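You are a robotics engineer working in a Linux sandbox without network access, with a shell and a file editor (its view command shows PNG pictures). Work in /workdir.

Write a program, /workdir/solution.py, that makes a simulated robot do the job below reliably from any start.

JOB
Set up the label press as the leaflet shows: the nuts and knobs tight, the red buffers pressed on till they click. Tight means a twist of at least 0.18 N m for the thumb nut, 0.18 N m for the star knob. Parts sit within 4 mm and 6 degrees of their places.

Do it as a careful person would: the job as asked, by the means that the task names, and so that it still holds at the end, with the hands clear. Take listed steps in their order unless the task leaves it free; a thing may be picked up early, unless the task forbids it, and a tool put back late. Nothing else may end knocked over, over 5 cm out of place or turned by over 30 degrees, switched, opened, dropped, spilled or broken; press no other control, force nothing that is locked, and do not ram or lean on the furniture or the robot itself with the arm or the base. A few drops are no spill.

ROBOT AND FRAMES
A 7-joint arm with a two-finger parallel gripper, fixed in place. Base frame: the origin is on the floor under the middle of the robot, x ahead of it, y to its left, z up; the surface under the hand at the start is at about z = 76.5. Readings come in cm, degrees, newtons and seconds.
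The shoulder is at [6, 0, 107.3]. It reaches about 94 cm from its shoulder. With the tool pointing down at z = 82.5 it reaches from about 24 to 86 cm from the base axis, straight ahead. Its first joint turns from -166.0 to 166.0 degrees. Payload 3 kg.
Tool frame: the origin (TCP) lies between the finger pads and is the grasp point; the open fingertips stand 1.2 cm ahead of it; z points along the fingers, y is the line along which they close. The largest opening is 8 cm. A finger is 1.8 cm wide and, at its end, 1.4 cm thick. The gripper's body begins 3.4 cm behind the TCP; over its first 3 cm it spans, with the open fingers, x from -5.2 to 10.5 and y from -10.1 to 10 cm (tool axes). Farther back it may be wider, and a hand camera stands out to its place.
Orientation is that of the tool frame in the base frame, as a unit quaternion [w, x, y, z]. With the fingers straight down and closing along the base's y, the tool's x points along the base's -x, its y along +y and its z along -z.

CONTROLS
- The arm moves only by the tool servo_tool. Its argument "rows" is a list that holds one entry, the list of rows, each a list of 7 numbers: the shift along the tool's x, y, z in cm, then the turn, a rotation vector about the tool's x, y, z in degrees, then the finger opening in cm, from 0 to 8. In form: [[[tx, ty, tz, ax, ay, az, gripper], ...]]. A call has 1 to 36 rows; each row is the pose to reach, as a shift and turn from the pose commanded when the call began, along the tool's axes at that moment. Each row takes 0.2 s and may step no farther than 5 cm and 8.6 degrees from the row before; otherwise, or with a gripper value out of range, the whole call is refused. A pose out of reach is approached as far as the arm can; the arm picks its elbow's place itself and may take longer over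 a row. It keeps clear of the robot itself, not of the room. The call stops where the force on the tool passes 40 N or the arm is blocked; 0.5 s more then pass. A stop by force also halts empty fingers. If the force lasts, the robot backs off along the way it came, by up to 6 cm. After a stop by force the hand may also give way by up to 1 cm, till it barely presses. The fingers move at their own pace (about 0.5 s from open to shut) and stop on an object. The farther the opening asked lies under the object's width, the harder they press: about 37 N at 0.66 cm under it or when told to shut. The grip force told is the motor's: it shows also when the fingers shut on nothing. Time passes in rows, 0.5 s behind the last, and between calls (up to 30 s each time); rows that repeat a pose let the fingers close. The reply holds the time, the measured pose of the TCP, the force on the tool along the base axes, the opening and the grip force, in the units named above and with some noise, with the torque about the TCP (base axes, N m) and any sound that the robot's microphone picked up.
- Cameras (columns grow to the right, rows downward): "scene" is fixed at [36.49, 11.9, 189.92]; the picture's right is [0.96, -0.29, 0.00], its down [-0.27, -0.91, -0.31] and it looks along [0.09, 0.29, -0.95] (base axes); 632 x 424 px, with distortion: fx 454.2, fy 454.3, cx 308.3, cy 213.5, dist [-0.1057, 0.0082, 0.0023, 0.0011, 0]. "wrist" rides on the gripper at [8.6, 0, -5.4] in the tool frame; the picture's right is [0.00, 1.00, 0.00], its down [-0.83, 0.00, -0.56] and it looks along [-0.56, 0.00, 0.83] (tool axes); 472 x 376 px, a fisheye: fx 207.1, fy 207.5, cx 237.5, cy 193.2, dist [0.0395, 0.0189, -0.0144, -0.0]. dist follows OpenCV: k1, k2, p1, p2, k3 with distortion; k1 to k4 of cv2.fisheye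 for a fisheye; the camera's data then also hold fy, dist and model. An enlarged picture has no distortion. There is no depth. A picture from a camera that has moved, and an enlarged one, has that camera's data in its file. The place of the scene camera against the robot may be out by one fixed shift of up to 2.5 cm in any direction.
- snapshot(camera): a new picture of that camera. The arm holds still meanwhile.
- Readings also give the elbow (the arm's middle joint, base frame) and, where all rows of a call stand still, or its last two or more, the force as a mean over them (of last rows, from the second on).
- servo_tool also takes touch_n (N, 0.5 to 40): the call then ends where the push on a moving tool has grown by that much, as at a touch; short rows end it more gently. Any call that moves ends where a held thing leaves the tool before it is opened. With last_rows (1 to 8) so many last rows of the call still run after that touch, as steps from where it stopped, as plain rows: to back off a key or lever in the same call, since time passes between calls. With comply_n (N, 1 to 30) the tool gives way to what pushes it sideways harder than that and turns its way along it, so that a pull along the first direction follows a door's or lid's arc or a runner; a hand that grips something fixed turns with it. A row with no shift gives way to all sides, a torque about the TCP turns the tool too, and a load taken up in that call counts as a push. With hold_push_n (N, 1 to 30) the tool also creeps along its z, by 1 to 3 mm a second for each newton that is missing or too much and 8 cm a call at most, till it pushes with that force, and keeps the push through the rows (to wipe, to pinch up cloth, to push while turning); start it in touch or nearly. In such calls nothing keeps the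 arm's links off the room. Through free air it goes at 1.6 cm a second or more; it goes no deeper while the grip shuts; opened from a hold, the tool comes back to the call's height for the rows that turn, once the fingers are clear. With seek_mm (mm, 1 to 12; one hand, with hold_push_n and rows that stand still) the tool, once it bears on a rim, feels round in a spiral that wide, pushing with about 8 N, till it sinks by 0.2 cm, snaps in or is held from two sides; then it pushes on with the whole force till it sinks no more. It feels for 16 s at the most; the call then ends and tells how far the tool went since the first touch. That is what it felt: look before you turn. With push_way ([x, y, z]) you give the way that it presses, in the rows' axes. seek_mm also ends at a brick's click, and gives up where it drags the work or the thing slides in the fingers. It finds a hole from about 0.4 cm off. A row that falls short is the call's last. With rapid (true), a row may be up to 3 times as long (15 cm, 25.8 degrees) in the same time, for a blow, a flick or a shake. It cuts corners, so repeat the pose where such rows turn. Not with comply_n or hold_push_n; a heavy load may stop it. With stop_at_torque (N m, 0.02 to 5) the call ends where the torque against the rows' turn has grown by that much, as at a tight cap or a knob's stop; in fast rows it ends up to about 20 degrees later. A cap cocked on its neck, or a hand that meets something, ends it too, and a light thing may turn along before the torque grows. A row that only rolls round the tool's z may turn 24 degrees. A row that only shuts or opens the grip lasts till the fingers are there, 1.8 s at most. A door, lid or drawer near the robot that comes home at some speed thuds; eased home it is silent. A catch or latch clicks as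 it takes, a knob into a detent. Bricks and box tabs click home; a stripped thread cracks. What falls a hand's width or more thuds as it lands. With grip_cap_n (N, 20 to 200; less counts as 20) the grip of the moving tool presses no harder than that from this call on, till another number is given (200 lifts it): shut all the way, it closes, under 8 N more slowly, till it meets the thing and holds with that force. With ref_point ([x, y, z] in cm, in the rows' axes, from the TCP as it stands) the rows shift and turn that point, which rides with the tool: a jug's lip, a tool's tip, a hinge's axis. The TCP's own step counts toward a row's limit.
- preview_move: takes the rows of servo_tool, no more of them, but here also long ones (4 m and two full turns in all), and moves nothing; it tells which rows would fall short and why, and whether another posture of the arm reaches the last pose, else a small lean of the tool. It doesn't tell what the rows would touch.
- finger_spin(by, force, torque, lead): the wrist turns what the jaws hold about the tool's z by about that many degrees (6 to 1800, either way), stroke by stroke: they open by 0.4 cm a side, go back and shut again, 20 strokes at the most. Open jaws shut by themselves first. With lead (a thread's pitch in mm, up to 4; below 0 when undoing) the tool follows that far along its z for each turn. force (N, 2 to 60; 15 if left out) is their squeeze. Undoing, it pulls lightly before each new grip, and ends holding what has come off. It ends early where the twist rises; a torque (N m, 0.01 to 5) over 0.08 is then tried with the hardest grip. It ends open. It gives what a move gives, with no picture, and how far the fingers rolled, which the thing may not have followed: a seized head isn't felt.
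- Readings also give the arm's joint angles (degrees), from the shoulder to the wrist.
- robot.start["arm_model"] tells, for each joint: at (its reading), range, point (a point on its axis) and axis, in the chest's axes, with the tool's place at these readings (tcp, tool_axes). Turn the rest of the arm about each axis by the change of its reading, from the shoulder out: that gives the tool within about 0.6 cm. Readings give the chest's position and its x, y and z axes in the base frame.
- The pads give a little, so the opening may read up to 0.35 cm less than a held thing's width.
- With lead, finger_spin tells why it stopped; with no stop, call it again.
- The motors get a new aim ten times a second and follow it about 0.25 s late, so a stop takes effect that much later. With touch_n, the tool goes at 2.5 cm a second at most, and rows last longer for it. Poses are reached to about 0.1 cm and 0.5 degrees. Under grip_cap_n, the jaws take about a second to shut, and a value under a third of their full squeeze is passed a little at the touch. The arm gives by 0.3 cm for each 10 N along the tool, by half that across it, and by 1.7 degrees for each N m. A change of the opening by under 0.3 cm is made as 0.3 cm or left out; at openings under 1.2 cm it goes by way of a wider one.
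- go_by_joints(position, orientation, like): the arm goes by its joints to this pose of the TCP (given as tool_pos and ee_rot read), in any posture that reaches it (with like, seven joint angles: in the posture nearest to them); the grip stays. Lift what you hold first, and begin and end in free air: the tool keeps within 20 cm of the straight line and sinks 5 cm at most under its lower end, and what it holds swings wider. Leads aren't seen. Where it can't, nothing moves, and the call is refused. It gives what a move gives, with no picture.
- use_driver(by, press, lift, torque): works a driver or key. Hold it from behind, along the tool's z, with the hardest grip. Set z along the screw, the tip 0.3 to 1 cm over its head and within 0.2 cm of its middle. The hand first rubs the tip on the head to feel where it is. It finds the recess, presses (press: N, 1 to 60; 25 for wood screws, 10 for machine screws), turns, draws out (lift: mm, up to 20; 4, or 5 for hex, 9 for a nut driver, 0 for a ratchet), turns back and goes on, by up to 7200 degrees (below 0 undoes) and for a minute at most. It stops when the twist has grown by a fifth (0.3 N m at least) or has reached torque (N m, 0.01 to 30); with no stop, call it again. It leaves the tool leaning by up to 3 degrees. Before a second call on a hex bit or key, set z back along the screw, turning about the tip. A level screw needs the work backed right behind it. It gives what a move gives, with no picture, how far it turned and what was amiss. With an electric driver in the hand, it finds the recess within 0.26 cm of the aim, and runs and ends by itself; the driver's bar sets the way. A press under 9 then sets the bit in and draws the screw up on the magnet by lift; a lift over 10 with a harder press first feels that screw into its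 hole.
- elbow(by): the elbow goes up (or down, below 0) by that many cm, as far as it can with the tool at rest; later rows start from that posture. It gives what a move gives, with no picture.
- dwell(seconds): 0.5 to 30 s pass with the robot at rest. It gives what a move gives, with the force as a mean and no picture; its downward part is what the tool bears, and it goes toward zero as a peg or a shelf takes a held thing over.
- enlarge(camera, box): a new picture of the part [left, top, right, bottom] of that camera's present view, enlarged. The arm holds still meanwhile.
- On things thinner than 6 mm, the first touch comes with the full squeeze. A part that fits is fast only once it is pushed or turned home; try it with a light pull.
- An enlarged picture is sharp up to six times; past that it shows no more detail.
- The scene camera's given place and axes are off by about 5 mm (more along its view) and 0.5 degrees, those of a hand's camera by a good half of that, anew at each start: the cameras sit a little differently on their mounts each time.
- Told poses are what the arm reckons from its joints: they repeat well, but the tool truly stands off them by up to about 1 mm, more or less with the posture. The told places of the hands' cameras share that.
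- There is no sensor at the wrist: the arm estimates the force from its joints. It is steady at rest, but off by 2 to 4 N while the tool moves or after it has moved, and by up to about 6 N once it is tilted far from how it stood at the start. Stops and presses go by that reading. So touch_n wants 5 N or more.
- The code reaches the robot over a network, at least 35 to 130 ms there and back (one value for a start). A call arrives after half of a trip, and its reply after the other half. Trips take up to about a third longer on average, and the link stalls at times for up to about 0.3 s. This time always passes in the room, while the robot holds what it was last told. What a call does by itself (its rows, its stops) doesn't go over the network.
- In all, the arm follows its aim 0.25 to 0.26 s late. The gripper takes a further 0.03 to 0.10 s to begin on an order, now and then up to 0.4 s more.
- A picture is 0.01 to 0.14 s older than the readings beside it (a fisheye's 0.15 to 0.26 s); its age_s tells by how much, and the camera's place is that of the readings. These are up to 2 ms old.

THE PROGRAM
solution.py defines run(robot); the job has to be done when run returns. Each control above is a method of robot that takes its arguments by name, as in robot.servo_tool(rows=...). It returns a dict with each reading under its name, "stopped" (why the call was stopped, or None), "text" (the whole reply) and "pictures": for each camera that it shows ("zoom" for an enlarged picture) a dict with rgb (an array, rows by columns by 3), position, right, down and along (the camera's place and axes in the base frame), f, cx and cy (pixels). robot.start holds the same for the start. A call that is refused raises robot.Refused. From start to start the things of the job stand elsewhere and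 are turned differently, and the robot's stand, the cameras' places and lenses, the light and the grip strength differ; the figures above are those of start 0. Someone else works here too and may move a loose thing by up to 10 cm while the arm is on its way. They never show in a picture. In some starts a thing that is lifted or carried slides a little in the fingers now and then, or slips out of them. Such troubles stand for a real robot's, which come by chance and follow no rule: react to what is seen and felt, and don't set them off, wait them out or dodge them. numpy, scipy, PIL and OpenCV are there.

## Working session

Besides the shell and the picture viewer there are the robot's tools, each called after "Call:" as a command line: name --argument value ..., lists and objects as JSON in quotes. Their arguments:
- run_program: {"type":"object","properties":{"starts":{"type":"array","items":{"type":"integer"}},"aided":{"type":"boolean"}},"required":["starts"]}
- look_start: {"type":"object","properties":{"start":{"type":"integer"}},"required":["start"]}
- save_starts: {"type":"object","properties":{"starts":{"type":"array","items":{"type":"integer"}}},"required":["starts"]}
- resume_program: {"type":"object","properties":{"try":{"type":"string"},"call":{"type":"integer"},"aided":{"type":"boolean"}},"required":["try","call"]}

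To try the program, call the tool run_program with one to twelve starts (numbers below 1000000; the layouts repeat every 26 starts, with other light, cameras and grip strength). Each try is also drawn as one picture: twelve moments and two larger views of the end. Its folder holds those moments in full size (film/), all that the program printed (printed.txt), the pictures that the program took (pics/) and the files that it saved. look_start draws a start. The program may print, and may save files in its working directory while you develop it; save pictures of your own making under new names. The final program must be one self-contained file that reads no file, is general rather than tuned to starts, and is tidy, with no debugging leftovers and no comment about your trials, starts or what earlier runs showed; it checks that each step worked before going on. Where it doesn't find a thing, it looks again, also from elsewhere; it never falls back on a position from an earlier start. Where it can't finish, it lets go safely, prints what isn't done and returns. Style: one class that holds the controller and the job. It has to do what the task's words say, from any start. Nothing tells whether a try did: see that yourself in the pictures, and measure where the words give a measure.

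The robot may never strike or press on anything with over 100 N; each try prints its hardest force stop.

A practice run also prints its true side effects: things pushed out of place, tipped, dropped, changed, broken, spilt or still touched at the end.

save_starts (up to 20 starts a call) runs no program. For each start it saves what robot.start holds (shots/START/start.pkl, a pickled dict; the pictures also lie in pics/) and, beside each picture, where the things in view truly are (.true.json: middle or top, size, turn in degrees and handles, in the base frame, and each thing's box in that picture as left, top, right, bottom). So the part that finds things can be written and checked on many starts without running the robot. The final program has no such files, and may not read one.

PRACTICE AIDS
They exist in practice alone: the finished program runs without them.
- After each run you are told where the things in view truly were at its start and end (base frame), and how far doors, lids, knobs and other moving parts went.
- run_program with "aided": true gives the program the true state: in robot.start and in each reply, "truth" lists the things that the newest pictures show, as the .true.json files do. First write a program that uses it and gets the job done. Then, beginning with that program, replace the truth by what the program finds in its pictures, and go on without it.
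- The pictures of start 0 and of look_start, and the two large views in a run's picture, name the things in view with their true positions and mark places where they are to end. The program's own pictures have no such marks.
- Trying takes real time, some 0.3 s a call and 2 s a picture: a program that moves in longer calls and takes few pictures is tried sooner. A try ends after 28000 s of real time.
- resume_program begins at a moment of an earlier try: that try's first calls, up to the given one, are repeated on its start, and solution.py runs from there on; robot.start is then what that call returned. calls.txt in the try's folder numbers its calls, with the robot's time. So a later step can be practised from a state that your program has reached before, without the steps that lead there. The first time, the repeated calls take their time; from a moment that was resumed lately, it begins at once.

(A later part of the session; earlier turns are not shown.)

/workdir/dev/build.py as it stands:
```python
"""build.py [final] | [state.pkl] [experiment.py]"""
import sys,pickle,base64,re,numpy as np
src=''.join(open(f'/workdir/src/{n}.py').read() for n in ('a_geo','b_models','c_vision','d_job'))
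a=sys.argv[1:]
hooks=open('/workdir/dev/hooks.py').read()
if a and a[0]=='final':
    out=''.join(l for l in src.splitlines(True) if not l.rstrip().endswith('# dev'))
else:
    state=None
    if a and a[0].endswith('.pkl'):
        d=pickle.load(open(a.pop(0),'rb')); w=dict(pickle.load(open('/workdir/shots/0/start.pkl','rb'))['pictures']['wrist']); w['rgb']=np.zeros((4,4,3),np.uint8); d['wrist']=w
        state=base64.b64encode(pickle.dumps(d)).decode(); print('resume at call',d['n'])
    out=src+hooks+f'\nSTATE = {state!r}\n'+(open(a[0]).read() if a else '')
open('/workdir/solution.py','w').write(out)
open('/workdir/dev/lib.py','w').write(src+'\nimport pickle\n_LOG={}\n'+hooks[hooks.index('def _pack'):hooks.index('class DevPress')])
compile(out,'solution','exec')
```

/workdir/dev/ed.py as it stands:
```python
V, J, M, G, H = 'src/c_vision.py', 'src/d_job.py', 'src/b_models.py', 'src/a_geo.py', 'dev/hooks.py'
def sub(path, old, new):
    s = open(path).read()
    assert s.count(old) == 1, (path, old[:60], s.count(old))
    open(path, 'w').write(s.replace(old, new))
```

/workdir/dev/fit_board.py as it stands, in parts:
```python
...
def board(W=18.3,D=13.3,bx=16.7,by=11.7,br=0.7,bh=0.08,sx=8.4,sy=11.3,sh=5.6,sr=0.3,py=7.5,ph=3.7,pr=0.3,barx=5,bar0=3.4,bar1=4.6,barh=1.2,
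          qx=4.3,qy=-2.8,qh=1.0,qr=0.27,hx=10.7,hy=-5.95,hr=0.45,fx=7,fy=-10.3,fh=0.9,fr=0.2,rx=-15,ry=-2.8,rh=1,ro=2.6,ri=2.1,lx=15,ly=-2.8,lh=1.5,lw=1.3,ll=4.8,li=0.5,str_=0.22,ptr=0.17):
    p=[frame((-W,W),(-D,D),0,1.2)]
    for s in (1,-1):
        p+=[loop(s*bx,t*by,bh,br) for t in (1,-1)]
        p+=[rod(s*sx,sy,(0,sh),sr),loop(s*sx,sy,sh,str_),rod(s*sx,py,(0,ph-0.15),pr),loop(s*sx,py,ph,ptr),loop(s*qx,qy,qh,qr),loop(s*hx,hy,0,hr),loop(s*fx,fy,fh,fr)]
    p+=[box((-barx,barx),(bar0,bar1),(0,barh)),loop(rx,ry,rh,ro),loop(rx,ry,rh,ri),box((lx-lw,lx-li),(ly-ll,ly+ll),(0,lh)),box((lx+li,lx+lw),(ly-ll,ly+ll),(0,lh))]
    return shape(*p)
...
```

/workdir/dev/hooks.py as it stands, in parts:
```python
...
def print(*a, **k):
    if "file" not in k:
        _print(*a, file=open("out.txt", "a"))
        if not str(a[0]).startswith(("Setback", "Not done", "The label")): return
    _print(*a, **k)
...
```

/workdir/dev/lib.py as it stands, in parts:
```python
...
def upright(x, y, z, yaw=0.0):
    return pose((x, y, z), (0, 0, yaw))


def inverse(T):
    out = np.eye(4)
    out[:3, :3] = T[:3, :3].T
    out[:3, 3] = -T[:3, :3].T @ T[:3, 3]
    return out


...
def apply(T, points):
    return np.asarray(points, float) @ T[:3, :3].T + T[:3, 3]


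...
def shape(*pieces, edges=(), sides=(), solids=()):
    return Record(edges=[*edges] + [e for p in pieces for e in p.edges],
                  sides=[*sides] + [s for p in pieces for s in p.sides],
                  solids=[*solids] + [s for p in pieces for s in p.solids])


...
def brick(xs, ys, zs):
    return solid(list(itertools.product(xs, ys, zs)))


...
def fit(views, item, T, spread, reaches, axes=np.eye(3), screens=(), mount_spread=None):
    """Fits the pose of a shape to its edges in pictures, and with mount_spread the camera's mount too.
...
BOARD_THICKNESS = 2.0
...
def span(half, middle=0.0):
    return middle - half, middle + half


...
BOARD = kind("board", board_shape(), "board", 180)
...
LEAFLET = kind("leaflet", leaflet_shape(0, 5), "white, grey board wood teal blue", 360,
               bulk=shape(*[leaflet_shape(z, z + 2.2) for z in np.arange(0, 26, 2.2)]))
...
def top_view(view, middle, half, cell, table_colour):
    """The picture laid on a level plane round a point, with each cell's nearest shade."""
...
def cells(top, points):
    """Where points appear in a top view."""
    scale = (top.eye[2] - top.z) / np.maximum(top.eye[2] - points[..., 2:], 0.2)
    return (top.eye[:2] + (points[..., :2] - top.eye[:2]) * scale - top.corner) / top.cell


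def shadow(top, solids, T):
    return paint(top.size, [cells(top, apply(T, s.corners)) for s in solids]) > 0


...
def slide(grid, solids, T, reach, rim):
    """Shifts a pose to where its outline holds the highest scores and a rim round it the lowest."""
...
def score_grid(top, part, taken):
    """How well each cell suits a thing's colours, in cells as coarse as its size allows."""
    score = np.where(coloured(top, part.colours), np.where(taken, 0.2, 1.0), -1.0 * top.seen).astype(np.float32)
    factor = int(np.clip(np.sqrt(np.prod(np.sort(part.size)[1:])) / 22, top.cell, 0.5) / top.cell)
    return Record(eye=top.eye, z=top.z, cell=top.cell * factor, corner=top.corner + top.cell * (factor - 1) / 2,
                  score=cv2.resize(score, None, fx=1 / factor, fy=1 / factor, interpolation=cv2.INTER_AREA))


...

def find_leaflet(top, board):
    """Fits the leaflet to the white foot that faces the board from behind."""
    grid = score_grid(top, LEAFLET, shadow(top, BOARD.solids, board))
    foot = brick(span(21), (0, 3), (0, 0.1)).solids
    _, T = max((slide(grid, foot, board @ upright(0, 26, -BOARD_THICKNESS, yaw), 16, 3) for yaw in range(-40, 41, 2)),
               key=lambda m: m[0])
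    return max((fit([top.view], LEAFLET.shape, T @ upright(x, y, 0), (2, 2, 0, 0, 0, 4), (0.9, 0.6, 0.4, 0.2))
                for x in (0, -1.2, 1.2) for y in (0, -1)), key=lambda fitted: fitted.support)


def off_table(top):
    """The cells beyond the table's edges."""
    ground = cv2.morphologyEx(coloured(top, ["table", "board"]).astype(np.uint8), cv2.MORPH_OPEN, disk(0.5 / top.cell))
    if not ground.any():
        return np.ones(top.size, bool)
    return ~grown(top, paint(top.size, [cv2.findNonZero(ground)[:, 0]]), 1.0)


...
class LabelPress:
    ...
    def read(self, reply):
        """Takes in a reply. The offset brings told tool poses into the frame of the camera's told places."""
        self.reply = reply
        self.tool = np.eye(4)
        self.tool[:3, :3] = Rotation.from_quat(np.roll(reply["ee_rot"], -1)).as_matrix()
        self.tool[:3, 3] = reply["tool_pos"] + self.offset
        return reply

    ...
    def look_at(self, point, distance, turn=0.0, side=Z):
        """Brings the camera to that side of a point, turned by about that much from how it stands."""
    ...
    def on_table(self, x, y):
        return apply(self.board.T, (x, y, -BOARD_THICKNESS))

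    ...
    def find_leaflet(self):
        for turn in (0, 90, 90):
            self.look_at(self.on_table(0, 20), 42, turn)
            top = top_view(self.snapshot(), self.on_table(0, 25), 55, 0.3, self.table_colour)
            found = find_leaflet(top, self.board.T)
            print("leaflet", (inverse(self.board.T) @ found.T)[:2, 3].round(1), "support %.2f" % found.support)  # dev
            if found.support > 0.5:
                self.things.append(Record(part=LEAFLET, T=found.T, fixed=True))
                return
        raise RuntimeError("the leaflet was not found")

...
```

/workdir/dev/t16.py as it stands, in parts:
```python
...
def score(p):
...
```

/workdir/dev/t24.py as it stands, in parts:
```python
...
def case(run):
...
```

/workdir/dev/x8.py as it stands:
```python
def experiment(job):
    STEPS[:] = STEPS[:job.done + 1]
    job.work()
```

View /tmp/k.png

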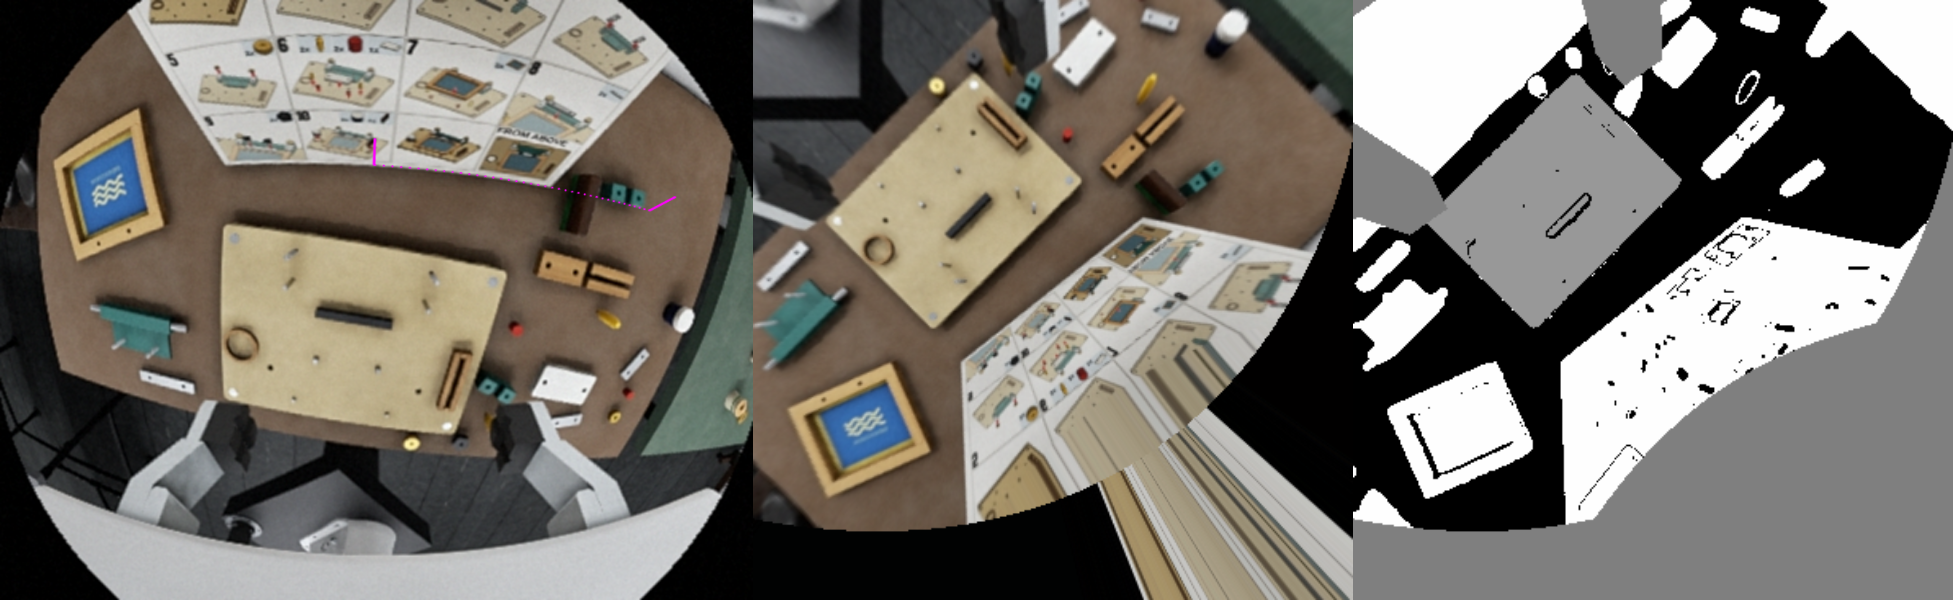

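```bash
cd /workdir; export OMP_NUM_THREADS=1 OPENBLAS_NUM_THREADS=1; cat > /tmp/a.py <<'EOF'
import sys; sys.path.insert(0,'dev')
from t24 import *
job,vs=case('runs/028_start157'); v=vs[0]; board=job.board.T
top=top_view(v,job.on_table(0,25),55,0.3,job.table_colour)
grid=score_grid(top,LEAFLET,shadow(top,BOARD.solids,board))
foot=brick(span(21),(0,3),(0,0.1)).solids
for yaw in range(-14,15,2):
    m,T=slide(grid,foot,board@upright(0,26,-2,yaw),16,3); print(yaw,round(m,3),(inverse(board)@T)[:2,3].round(1))
EOF
python3 /tmp/a.py; grep -h "^leaflet" runs/02[1-8]*/out.txt | awk '$NF>0.9{print $2,$3,$4}' | tr -d '[]' | awk '{print $1,$2}' | sort -n | uniq | tr '\n' ';'
```

```text
-14 0.165 [-0.   6.9]
-12 0.172 [1.2 7.3]
-10 0.18 [-0.7  8.4]
-8 0.202 [1.5 9.2]
-6 0.235 [1.7 9.5]
-4 0.267 [-0.   9.9]
-2 0.301 [-0.9 10.3]
0 0.328 [-1.7 10.3]
2 0.301 [-1.1 10.1]
4 0.334 [-1.5 23.2]
6 0.4 [20.4 25.5]
8 0.353 [ 0.6 23.2]
10 0.295 [ 4.9 24.1]
12 0.247 [ 6.6 24.5]
14 0.207 [ 7.2 24.7]
-2.3 26.6;-2.2 26.5;-2.1 26.6;-1.5 27.1;-1.4 27.1;-0.8 23.;-0.7 23.;-0.7 26.1;-0.7 27.3;-0.6 26.2;-0.6 26.7;-0.6 27.3;-0.5 26.6;-0.4 26.6;-0.4 26.7;-0. 24.6;0.1 24.6;0.2 24.6;0.2 27.3;0.3 27.2;0.4 21.6;0.4 27.3;0.6 21.6;0.6 26.;0.7 26.;0.8 25.9;0.8 26.;0.9 25.9;1.2 25.8;1.3 23.2;1.3 23.3;1.3 23.4;1.3 25.8;1.4 25.7;1.4 25.8;1.5 25.8;2.3 27.3;2.5 27.3;3.3 28.3;3.8 28.2;3.9 27.9;4. 27.9;4. 28.;4.1 27.9;9.5 28.9;9.8 28.9;9.9 28.9;
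```

```bash
cd /workdir; export OMP_NUM_THREADS=1 OPENBLAS_NUM_THREADS=1; cat >> /tmp/a.py <<'EOF'
print('--')
for x in (-4,0,1.3,4,10,15,20):
    print(x,[round(slide(grid,foot,board@upright(0,25.8-0.13,-2,6)@upright(x,y,0),0,3)[0],2) for y in (-3,-2,-1,0,1,2)])
print(grid.cell,grid.score.shape)
T=board@upright(1.3,25.8,-2,6)
im=cv2.cvtColor(((grid.score+1)*127).astype(np.uint8),cv2.COLOR_GRAY2BGR)
for T in (board@upright(1.3,25.8,-2,6),board@upright(20.4,25.5,-2,6)):
    cv2.polylines(im,[cv2.convexHull(cells(grid,apply(T,foot[0].corners)).astype(np.int32))],True,(0,0,255))
cv2.imwrite('/tmp/k.png',cv2.resize(im,None,fx=2,fy=2))
EOF
python3 /tmp/a.py | sed -n '/--/,$p'
```

```text
--
-4 [np.float32(0.36), np.float32(0.37), np.float32(0.24), np.float32(0.13), np.float32(0.06), np.float32(0.04)]
0 [np.float32(0.37), np.float32(0.39), np.float32(0.26), np.float32(0.14), np.float32(-0.01), np.float32(-0.01)]
1.3 [np.float32(0.36), np.float32(0.38), np.float32(0.21), np.float32(0.09), np.float32(-0.02), np.float32(-0.03)]
4 [np.float32(0.35), np.float32(0.37), np.float32(0.22), np.float32(0.11), np.float32(0.01), np.float32(0.01)]
10 [np.float32(0.25), np.float32(0.28), np.float32(0.18), np.float32(0.08), np.float32(0.01), np.float32(0.04)]
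15 [np.float32(0.3), np.float32(0.34), np.float32(0.2), np.float32(0.08), np.float32(-0.02), np.float32(0.0)]
20 [np.float32(0.36), np.float32(0.4), np.float32(0.25), np.float32(0.1), np.float32(-0.04), np.float32(-0.01)]
0.3 (367, 367)
```

View /tmp/k.png

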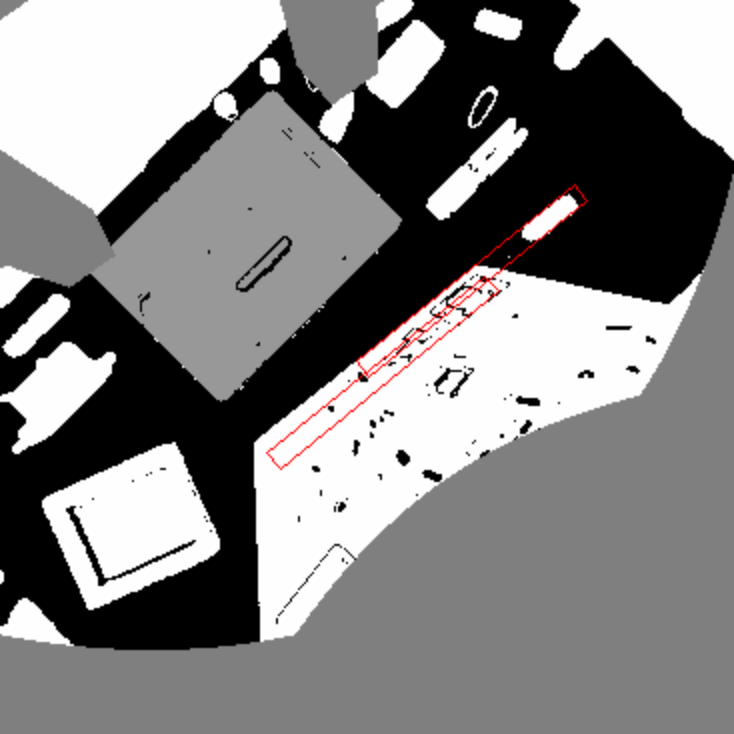

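```bash
cd /workdir; export OMP_NUM_THREADS=1 OPENBLAS_NUM_THREADS=1; cat > /tmp/e8.py <<'EOF'
import sys; sys.path.insert(0,'dev')
from ed import *
s=open(V).read()
i=s.index('def find_leaflet('); j=s.index('def off_table(')
s=s[:i]+'''def find_leaflet(top, board):
    """Fits the lower part of the leaflet, which faces the board from behind."""
    grid = score_grid(top, LEAFLET, shadow(top, BOARD.solids, board))
    found = [slide(grid, LEAFLET.shape.solids, board @ upright(0, 26, -BOARD_THICKNESS, yaw), 16, 3)
             for yaw in range(-40, 41, 2)]
    return max((fit([top.view], LEAFLET.shape, T @ upright(x, y, 0), (2, 2, 0, 0, 0, 4), (0.9, 0.6, 0.4, 0.2))
                for _, T in sorted(found, key=lambda m: -m[0])[:4] for x in (0, -1.2, 1.2) for y in (0, -1)),
               key=lambda fitted: fitted.support)


'''+s[j:]
open(V,'w').write(s)
sub(J,'''        for turn in (0, 90, 90):
            self.look_at(self.on_table(0, 20), 42, turn)''','''        for turn, least in ((0, 0.8), (90, 0.8), (90, 0.65), (90, 0.55)):
            self.look_at(self.on_table(0, 20), 42, turn)''')
sub(J,'if found.support > 0.5:\n                self.things.append(Record(part=LEAFLET','if found.support > least:\n                self.things.append(Record(part=LEAFLET')
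EOF
python3 /tmp/e8.py; python3 dev/build.py; cat > dev/t25.py <<'EOF'
import sys; sys.path.insert(0,'dev')
from t24 import *
runs=sorted(glob.glob('runs/01[79]_start*')+glob.glob('runs/02[1-8]_start*'))[int(sys.argv[1])::2]
out=[]
for r in runs:
    try: job,vs=case(r)
    except Exception as e: continue
    old=[t for t in job.things if t.part is LEAFLET][0]
    for v in vs:
        if v.T[2,3]<108: continue
        top=top_view(v,job.on_table(0,25),55,0.3,job.table_colour)
        f=find_leaflet(top,job.board.T); d=np.linalg.norm((f.T-old.T)[:2,3])
        out.append(f.support)
        if f.support<0.9 or d>1: print(r,(inverse(job.board.T)@f.T)[:2,3].round(1),'%.2f'%f.support,'moved %.1f'%d)
print(len(out),np.sort(out)[:8].round(2))
EOF
(python3 dev/t25.py 0 > /tmp/o1 2>&1 & python3 dev/t25.py 1 > /tmp/o2 2>&1; wait); cat /tmp/o1 /tmp/o2
```

```text
runs/017_start32 [13.8 29. ] 0.48 moved 4.0
runs/017_start38 [-0.6 23. ] 1.00 moved 1.3
runs/019_start27 [ 1.2 23.3] 1.00 moved 18.2
runs/019_start27 [ 1.2 23.3] 1.00 moved 18.2
runs/019_start58 [13.9 29. ] 0.52 moved 4.0
runs/021_start58 [15.1 28.9] 0.51 moved 5.4
runs/024_start84 [13.9 28.9] 0.52 moved 4.0
runs/028_start162 [13.8 29. ] 0.55 moved 4.0
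44 [0.48 0.51 0.52 0.52 0.55 0.99 1.   1.  ]
runs/026_start110 [13.5 29. ] 0.48 moved 3.7
runs/027_start136 [14.9 28.9] 0.54 moved 5.3
runs/028_start157 [ 1.2 23.3] 1.00 moved 19.0
50 [0.48 0.54 1.   1.   1.   1.   1.   1.  ]
```

```bash
cd /workdir; export OMP_NUM_THREADS=1 OPENBLAS_NUM_THREADS=1; cat > /tmp/e9.py <<'EOF'
import sys; sys.path.insert(0,'dev')
from ed import *
sub(V,'''[:4] for x in (0, -1.2, 1.2) for y in (0, -1)),
               key''','''[:3] for x in np.arange(-18, 19, 1.2) for y in (0, -1)),
               key''')
EOF
python3 /tmp/e9.py; python3 dev/build.py; time (python3 dev/t25.py 0 > /tmp/o1 2>&1 & python3 dev/t25.py 1 > /tmp/o2 2>&1; wait); cat /tmp/o1 /tmp/o2
```

```text
runs/017_start38 [-0.6 23. ] 1.00 moved 1.3
runs/019_start27 [ 1.2 23.3] 1.00 moved 18.2
runs/019_start27 [ 1.2 23.3] 1.00 moved 18.2
44 [0.99 0.99 1.   1.   1.   1.   1.   1.  ]
runs/028_start157 [ 1.2 23.3] 1.00 moved 19.0
50 [1. 1. 1. 1. 1. 1. 1. 1.]
real	1m58.734s
user	3m33.944s
sys	0m3.022s
```

```bash
cd /workdir; grep -B22 -A16 "buffer did not go on" runs/028_start131/out.txt | cut -c1-150; grep -B3 -A3 "stopped:" runs/028_start161/out.txt | cut -c1-190; grep -B2 -A8 dragged runs/028_start132/out.txt | cut -c1-150 | head -24
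```

```text
   width 1.4 grip 25.8 F [1.9, -2.8, -0.2] at [-0.04  0.    0.17]
   in hand 0.64 [-0.26  0.04 -0.02  0.13  0.24  0.  ] | free 0.77 [-0.04  0.08 -0.2 ] [ 0.6  0.1 -0. ] SLID
   over: entry 0.78 off [0.04 0.  ]
   lowered: gap 0.18 off [ 0.02 -0.05] [-0.1  0.3 -0.3] F [0.7, -3.4, 1.8] 
   stopped: stopped in row 3: it sank and bears again, or is held from two sides; the commanded pose is now the measured one 831.8
   seek: gap 0.20 off [ 0.03 -0.1 ] F [-0.6, -2.5, 0.5] []
   stopped: stopped in row 3: it sank and bears again, or is held from two sides; the commanded pose is now the measured one 837.8
   seek: gap 0.22 off [ 0.01 -0.06] F [-0.1, -0.6, -0.2] []
   in hand 0.69 [ 0.06 -0.    0.01 -0.02  0.04  0.  ] | free 0.71 [ 0.14  0.   -0.03] [ 0.5  2.7 -0. ] 
   over: entry 0.78 off [0.01 0.01]
   lowered: gap 0.20 off [0.04 0.02] [ 0.1 -0.   0.1] F [-0.2, -1.6, 0.4] 
   stopped: stopped in row 3: it sank and bears again, or is held from two sides; the commanded pose is now the measured one 851.3
   seek: gap 0.20 off [ 0.04 -0.01] F [-1.3, 0.9, 0.4] []
   stopped: stopped in row 3: it sank and bears again, or is held from two sides; the commanded pose is now the measured one 857.6
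   seek: gap 0.18 off [0.03 0.03] F [-1.3, -2.7, 6.5] []
   in hand 0.70 [-0.02  0.01 -0.01 -0.02 -0.03 -0.  ] | free 0.70 [ 0.03  0.01 -0.03] [ 0.3  1.2 -0. ] 
   over: entry 0.78 off [-0.08  0.  ]
   lowered: gap 0.19 off [ 0.04 -0.02] [-0.2 -0.3  0. ] F [-1.0, -1.8, 1.9] 
   stopped: stopped in row 3: it sank and bears again, or is held from two sides; the commanded pose is now the measured one 871.6
   seek: gap 0.22 off [ 0.   -0.02] F [-0.1, -1.3, 1.4] []
   stopped: stopped in row 3: it sank and bears again, or is held from two sides; the commanded pose is now the measured one 877.9
   seek: gap 0.23 off [ 0.   -0.02] F [1.4, -0.5, 1.0] []
Setback: the buffer did not go on
   in hand 0.89 [ 0.04  0.03 -0.   -0.13 -0.17 -0.01] | free 0.89 [ 0.05  0.03 -0.01] [-0.2 -0.2 -0. ] 
   lowered: gap -0.46 off [0.02 0.01] [ 0.1 -0.2  0.2] F [-0.5, -2.8, 0.4] 
STEP 8 buffer t 894.0 call 405 cpu 104
  pick buffer tilt 0 roll 119 w 1.6 cost 0.2
  confirm buffer support 0.94 [-0.1  -0.07  0.  ] [-24, -24]
   width 1.38 grip 25.9 F [-1.2, -1.9, 0.3] at [0.04 0.   0.21]
   in hand 0.84 [-0.08  0.06 -0.03  0.28  0.08 -0.  ] | free 0.85 [-0.01  0.07 -0.08] [ 0.4 -0.  -0. ] 
   over: entry 0.78 off [-0.08  0.01]
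   lowered: gap 0.88 off [0.06 0.02] [ 0.2 -0.3 -0. ] F [-0.1, -0.6, 0.2] 
   stopped: stopped in row 3: it sank and bears again, or is held from two sides; the commanded pose is now the measured one 936.0
   seek: gap -0.01 off [-0.2   0.02] F [-0.2, -0.7, 1.5] ['heard: snap']
   placed support 1.00 [-0.15 -0.03  0.04] [ 0.2 -0.  -0.2]
STEP 9 buffer t 941.5 call 427 cpu 119
  pick buffer tilt 0 roll 150 w 1.6 cost 0.3
  confirm buffer support 0.96 [ 0.02 -0.1   0.03] [-24, -23]
   width 1.43 grip 26.5 F [0.5, -3.3, -0.5] at [-0.02  0.    0.35]
   over: entry 4.60 off [ 0.02 -0.02]
   lowered: gap 3.68 off [-0.03  0.07] [ 0.2 -0.1  0. ] F [0.1, 1.2, 1.1] 
   push: gap 2.79 off [-0.03  0.1 ] F [0.4, 2.1, 0.4]
   stopped: stopped in row 3: it sank and bears again, or is held from two sides; the commanded pose is now the measured one 105.5
   seek: gap -0.01 off [-0.14  0.19] F [-0.3, -1.0, 1.3] []
   placed support 0.97 [-0.15  0.21 -0.04] [ 0.1 -0.   0.5]
STEP 1 block t 111.4 call 67 cpu 25
--
STEP 6 nut t 575.1 call 271 cpu 83
  pick nut tilt 0 roll 174 w 2.55 cost 0.3
  confirm nut support 0.92 [-0.07  0.04  0.  ] [-154, -155]
   stopped: stopped in row 9: the force on the tool passed its limit at 40 N (the readings are from after the stop); the commanded pose is now the measured one 589.8
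   width 2.5 grip 30.9 F [-1.3, -0.8, -1.4] at [ 0.03 -0.    0.62]
   in hand 0.88 [-0.02  0.05 -0.    0.2   0.32 -0.  ] | free 0.88 [-0.01  0.05 -0.01] [ 0.3  0.5 -0. ] 
   over: entry 0.60 off [ 0.03 -0.01]
--
   in hand 0.89 [ 0.   -0.01  0.01 -0.06 -0.07 -0.  ] | free 0.90 [-0.03 -0.01  0.04] [-0.1 -0.1 -0. ] 
   over: entry 0.78 off [ 0.03 -0.03]
   lowered: gap 0.11 off [0.03 0.05] [0.3 0.2 0.1] F [0.7, -2.0, 0.2] 
   stopped: stopped in row 3: it sank and bears again, or is held from two sides; the commanded pose is now the measured one 857.8
   seek: gap -0.01 off [0.05 0.06] F [-0.2, -2.4, 1.0] ['heard: snap']
   placed support 0.98 [0.03 0.04 0.04] [-0.1 -0.  -0.1]
STEP 9 buffer t 863.5 call 386 cpu 104
--
   in hand 0.80 [-0.04 -0.02 -0.02 -0.33 -0.08 -0.01] | free 0.79 [ 0.02 -0.01 -0.06] [-1.  -0.2 -0. ] 
   over: entry 0.78 off [ 0.06 -0.03]
   lowered: gap 0.11 off [ 0.06 -0.04] [-0.  -0.2 -0.2] F [0.8, -0.6, 1.4] 
   stopped: stopped in row 3: it sank and bears again, or is held from two sides; the commanded pose is now the measured one 898.2
   seek: gap -0.01 off [ 0.07 -0.05] F [-0.8, 0.6, -0.4] ['heard: snap']
   placed support 1.00 [0.02 0.01 0.04] [-0.1 -0.   0.1]
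STEP 10 peg t 904.0 call 408 cpu 108
--
   over: entry 1.35 off [-0.04  0.01]
   lowered: gap 1.32 off [ 0.05 -0.04] [-0.1  0.1  0.2] F [-1.8, -2.6, 1.4] 
   push: gap 1.31 off [ 0.1  -0.03] F [-2.4, -3.6, 8.4]
   stopped: stopped in row 3: it sank and bears again, or is held from two sides; the commanded pose is now the measured one 1006.0
   seek: gap -0.08 off [-0.05  0.22] F [0.5, -1.5, 0.0] []
   placed support 0.91 [-0.03  0.07 -0.02] [0.5 0.2 0.2]
STEP 12 screen t 1012.4 call 472 cpu 121
--
   over: entry 0.91 off [-0.    0.05]
   lowered: gap 0.71 off [-0.01 -0.04] [-0.2 -0.2 -0.1] F [-1.3, -2.2, 0.3] 
   push: gap 0.67 off [0.1  0.04] F [-2.2, -2.2, 5.8]
   stopped: stopped in row 3: it sank and bears again, or is held from two sides; the commanded pose is now the measured one 1725.6
   seek: gap -0.10 off [-0.1   0.29] F [-1.6, -0.4, 0.7] []
   centred [ 0.27 -0.14] [ 0.2  -0.09]
   placed support 0.91 [-0.07 -0.1  -0.07] [-0.3 -0.   0.1]
```

```bash
cd /workdir; python3 dev/build.py runs/027_start132/state_132_step1.pkl dev/x8.py
```

```text
resume at call 132
```

Call:
resume_program --try "027_start132" --call 132 --aided true

```text
start 132: the program ran to its end; ended at 404 s after 49 calls; force stops 0; side effects: none; picture: runs/029_start132/film.png
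truly, at the start (base frame, cm): bearing block middle [85.7, 27.3, 76.0], turned 41.0 degrees; bearing strap middle [69.9, -9.1, 75.0], turned 164.0 degrees; guide peg middle [81.0, 10.1, 77.2], turned -122.0 degrees; bearing block middle [70.5, 35.2, 76.0], turned -136.0 degrees; bearing strap middle [57.1, 17.6, 75.0], turned -113.0 degrees; guide peg middle [65.6, 39.4, 77.2], turned 69.0 degrees; hinge arm middle [17.7, 47.3, 76.4], turned 24.0 degrees; label platen middle [68.5, 18.3, 75.3], turned -40.0 degrees; label screen middle [27.9, 72.4, 75.3], turned 23.0 degrees; screen clamp middle [1.5, 60.4, 75.0], turned -79.0 degrees; label squeegee middle [76.2, -1.5, 77.2], turned -137.0 degrees; sealed ink pot middle [87.3, 11.6, 76.6], turned -170.0 degrees; thumb nut middle [48.9, 10.4, 75.2], turned 70.0 degrees; rubber buffer middle [53.7, 12.1, 75.4], turned -114.0 degrees; thumb nut middle [67.5, -1.6, 75.2], turned -52.0 degrees; rubber buffer middle [43.5, 7.1, 75.4], turned 23.0 degrees
truly, at the end (base frame, cm): bearing block middle [94.3, 24.4, 76.0], turned 32.0 degrees; bearing strap middle [69.9, -9.1, 75.0], turned 164.0 degrees; guide peg middle [81.0, 10.1, 77.2], turned -122.0 degrees; bearing block middle [54.4, 35.4, 78.0], turned 134.0 degrees; bearing strap middle [57.1, 17.6, 75.0], turned -113.0 degrees; guide peg middle [65.6, 39.4, 77.2], turned 69.0 degrees; hinge arm middle [17.7, 47.3, 76.4], turned 24.0 degrees; label platen middle [68.5, 18.3, 75.3], turned -40.0 degrees; label screen middle [27.9, 72.4, 75.3], turned 23.0 degrees; screen clamp middle [1.5, 60.4, 75.0], turned -79.0 degrees; label squeegee middle [76.2, -1.5, 77.2], turned -137.0 degrees; sealed ink pot middle [87.3, 11.6, 76.6], turned -170.0 degrees; thumb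 nut middle [48.9, 10.4, 75.2], turned 70.0 degrees; rubber buffer middle [53.7, 12.1, 75.4], turned -114.0 degrees; rubber buffer middle [43.5, 7.1, 75.4], turned 23.0 degrees; star knob middle [54.6, -1.0, 75.4], turned -123.0 degrees
Setback: the block can't be taken where it lies
Setback: the block can't be taken where it lies
Setback: the block can't be taken where it lies
Setback: the block can't be taken where it lies
Setback: the block can't be taken where it lies
Setback: the block can't be taken where it lies
Not done: block
```

```bash
cd /workdir && cat runs/029_start132/out.txt | tail -60 && wc -l src/*.py
```

```text
STEP 1 block t 274.1 call 132 cpu 1
   dragged [-10.   0.   0.] [0.5, -0.5, 5.8]
STEP 1 block t 302.8 call 142 cpu 10
Setback: the block can't be taken where it lies
STEP 1 block t 318.6 call 149 cpu 21
Setback: the block can't be taken where it lies
STEP 1 block t 336.6 call 156 cpu 33
Setback: the block can't be taken where it lies
STEP 1 block t 354.7 call 163 cpu 46
Setback: the block can't be taken where it lies
STEP 1 block t 372.2 call 170 cpu 57
Setback: the block can't be taken where it lies
STEP 1 block t 390.2 call 177 cpu 69
Setback: the block can't be taken where it lies
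Not done: block
   319 src/a_geo.py
   330 src/b_models.py
   269 src/c_vision.py
  1020 src/d_job.py
  1938 total
```

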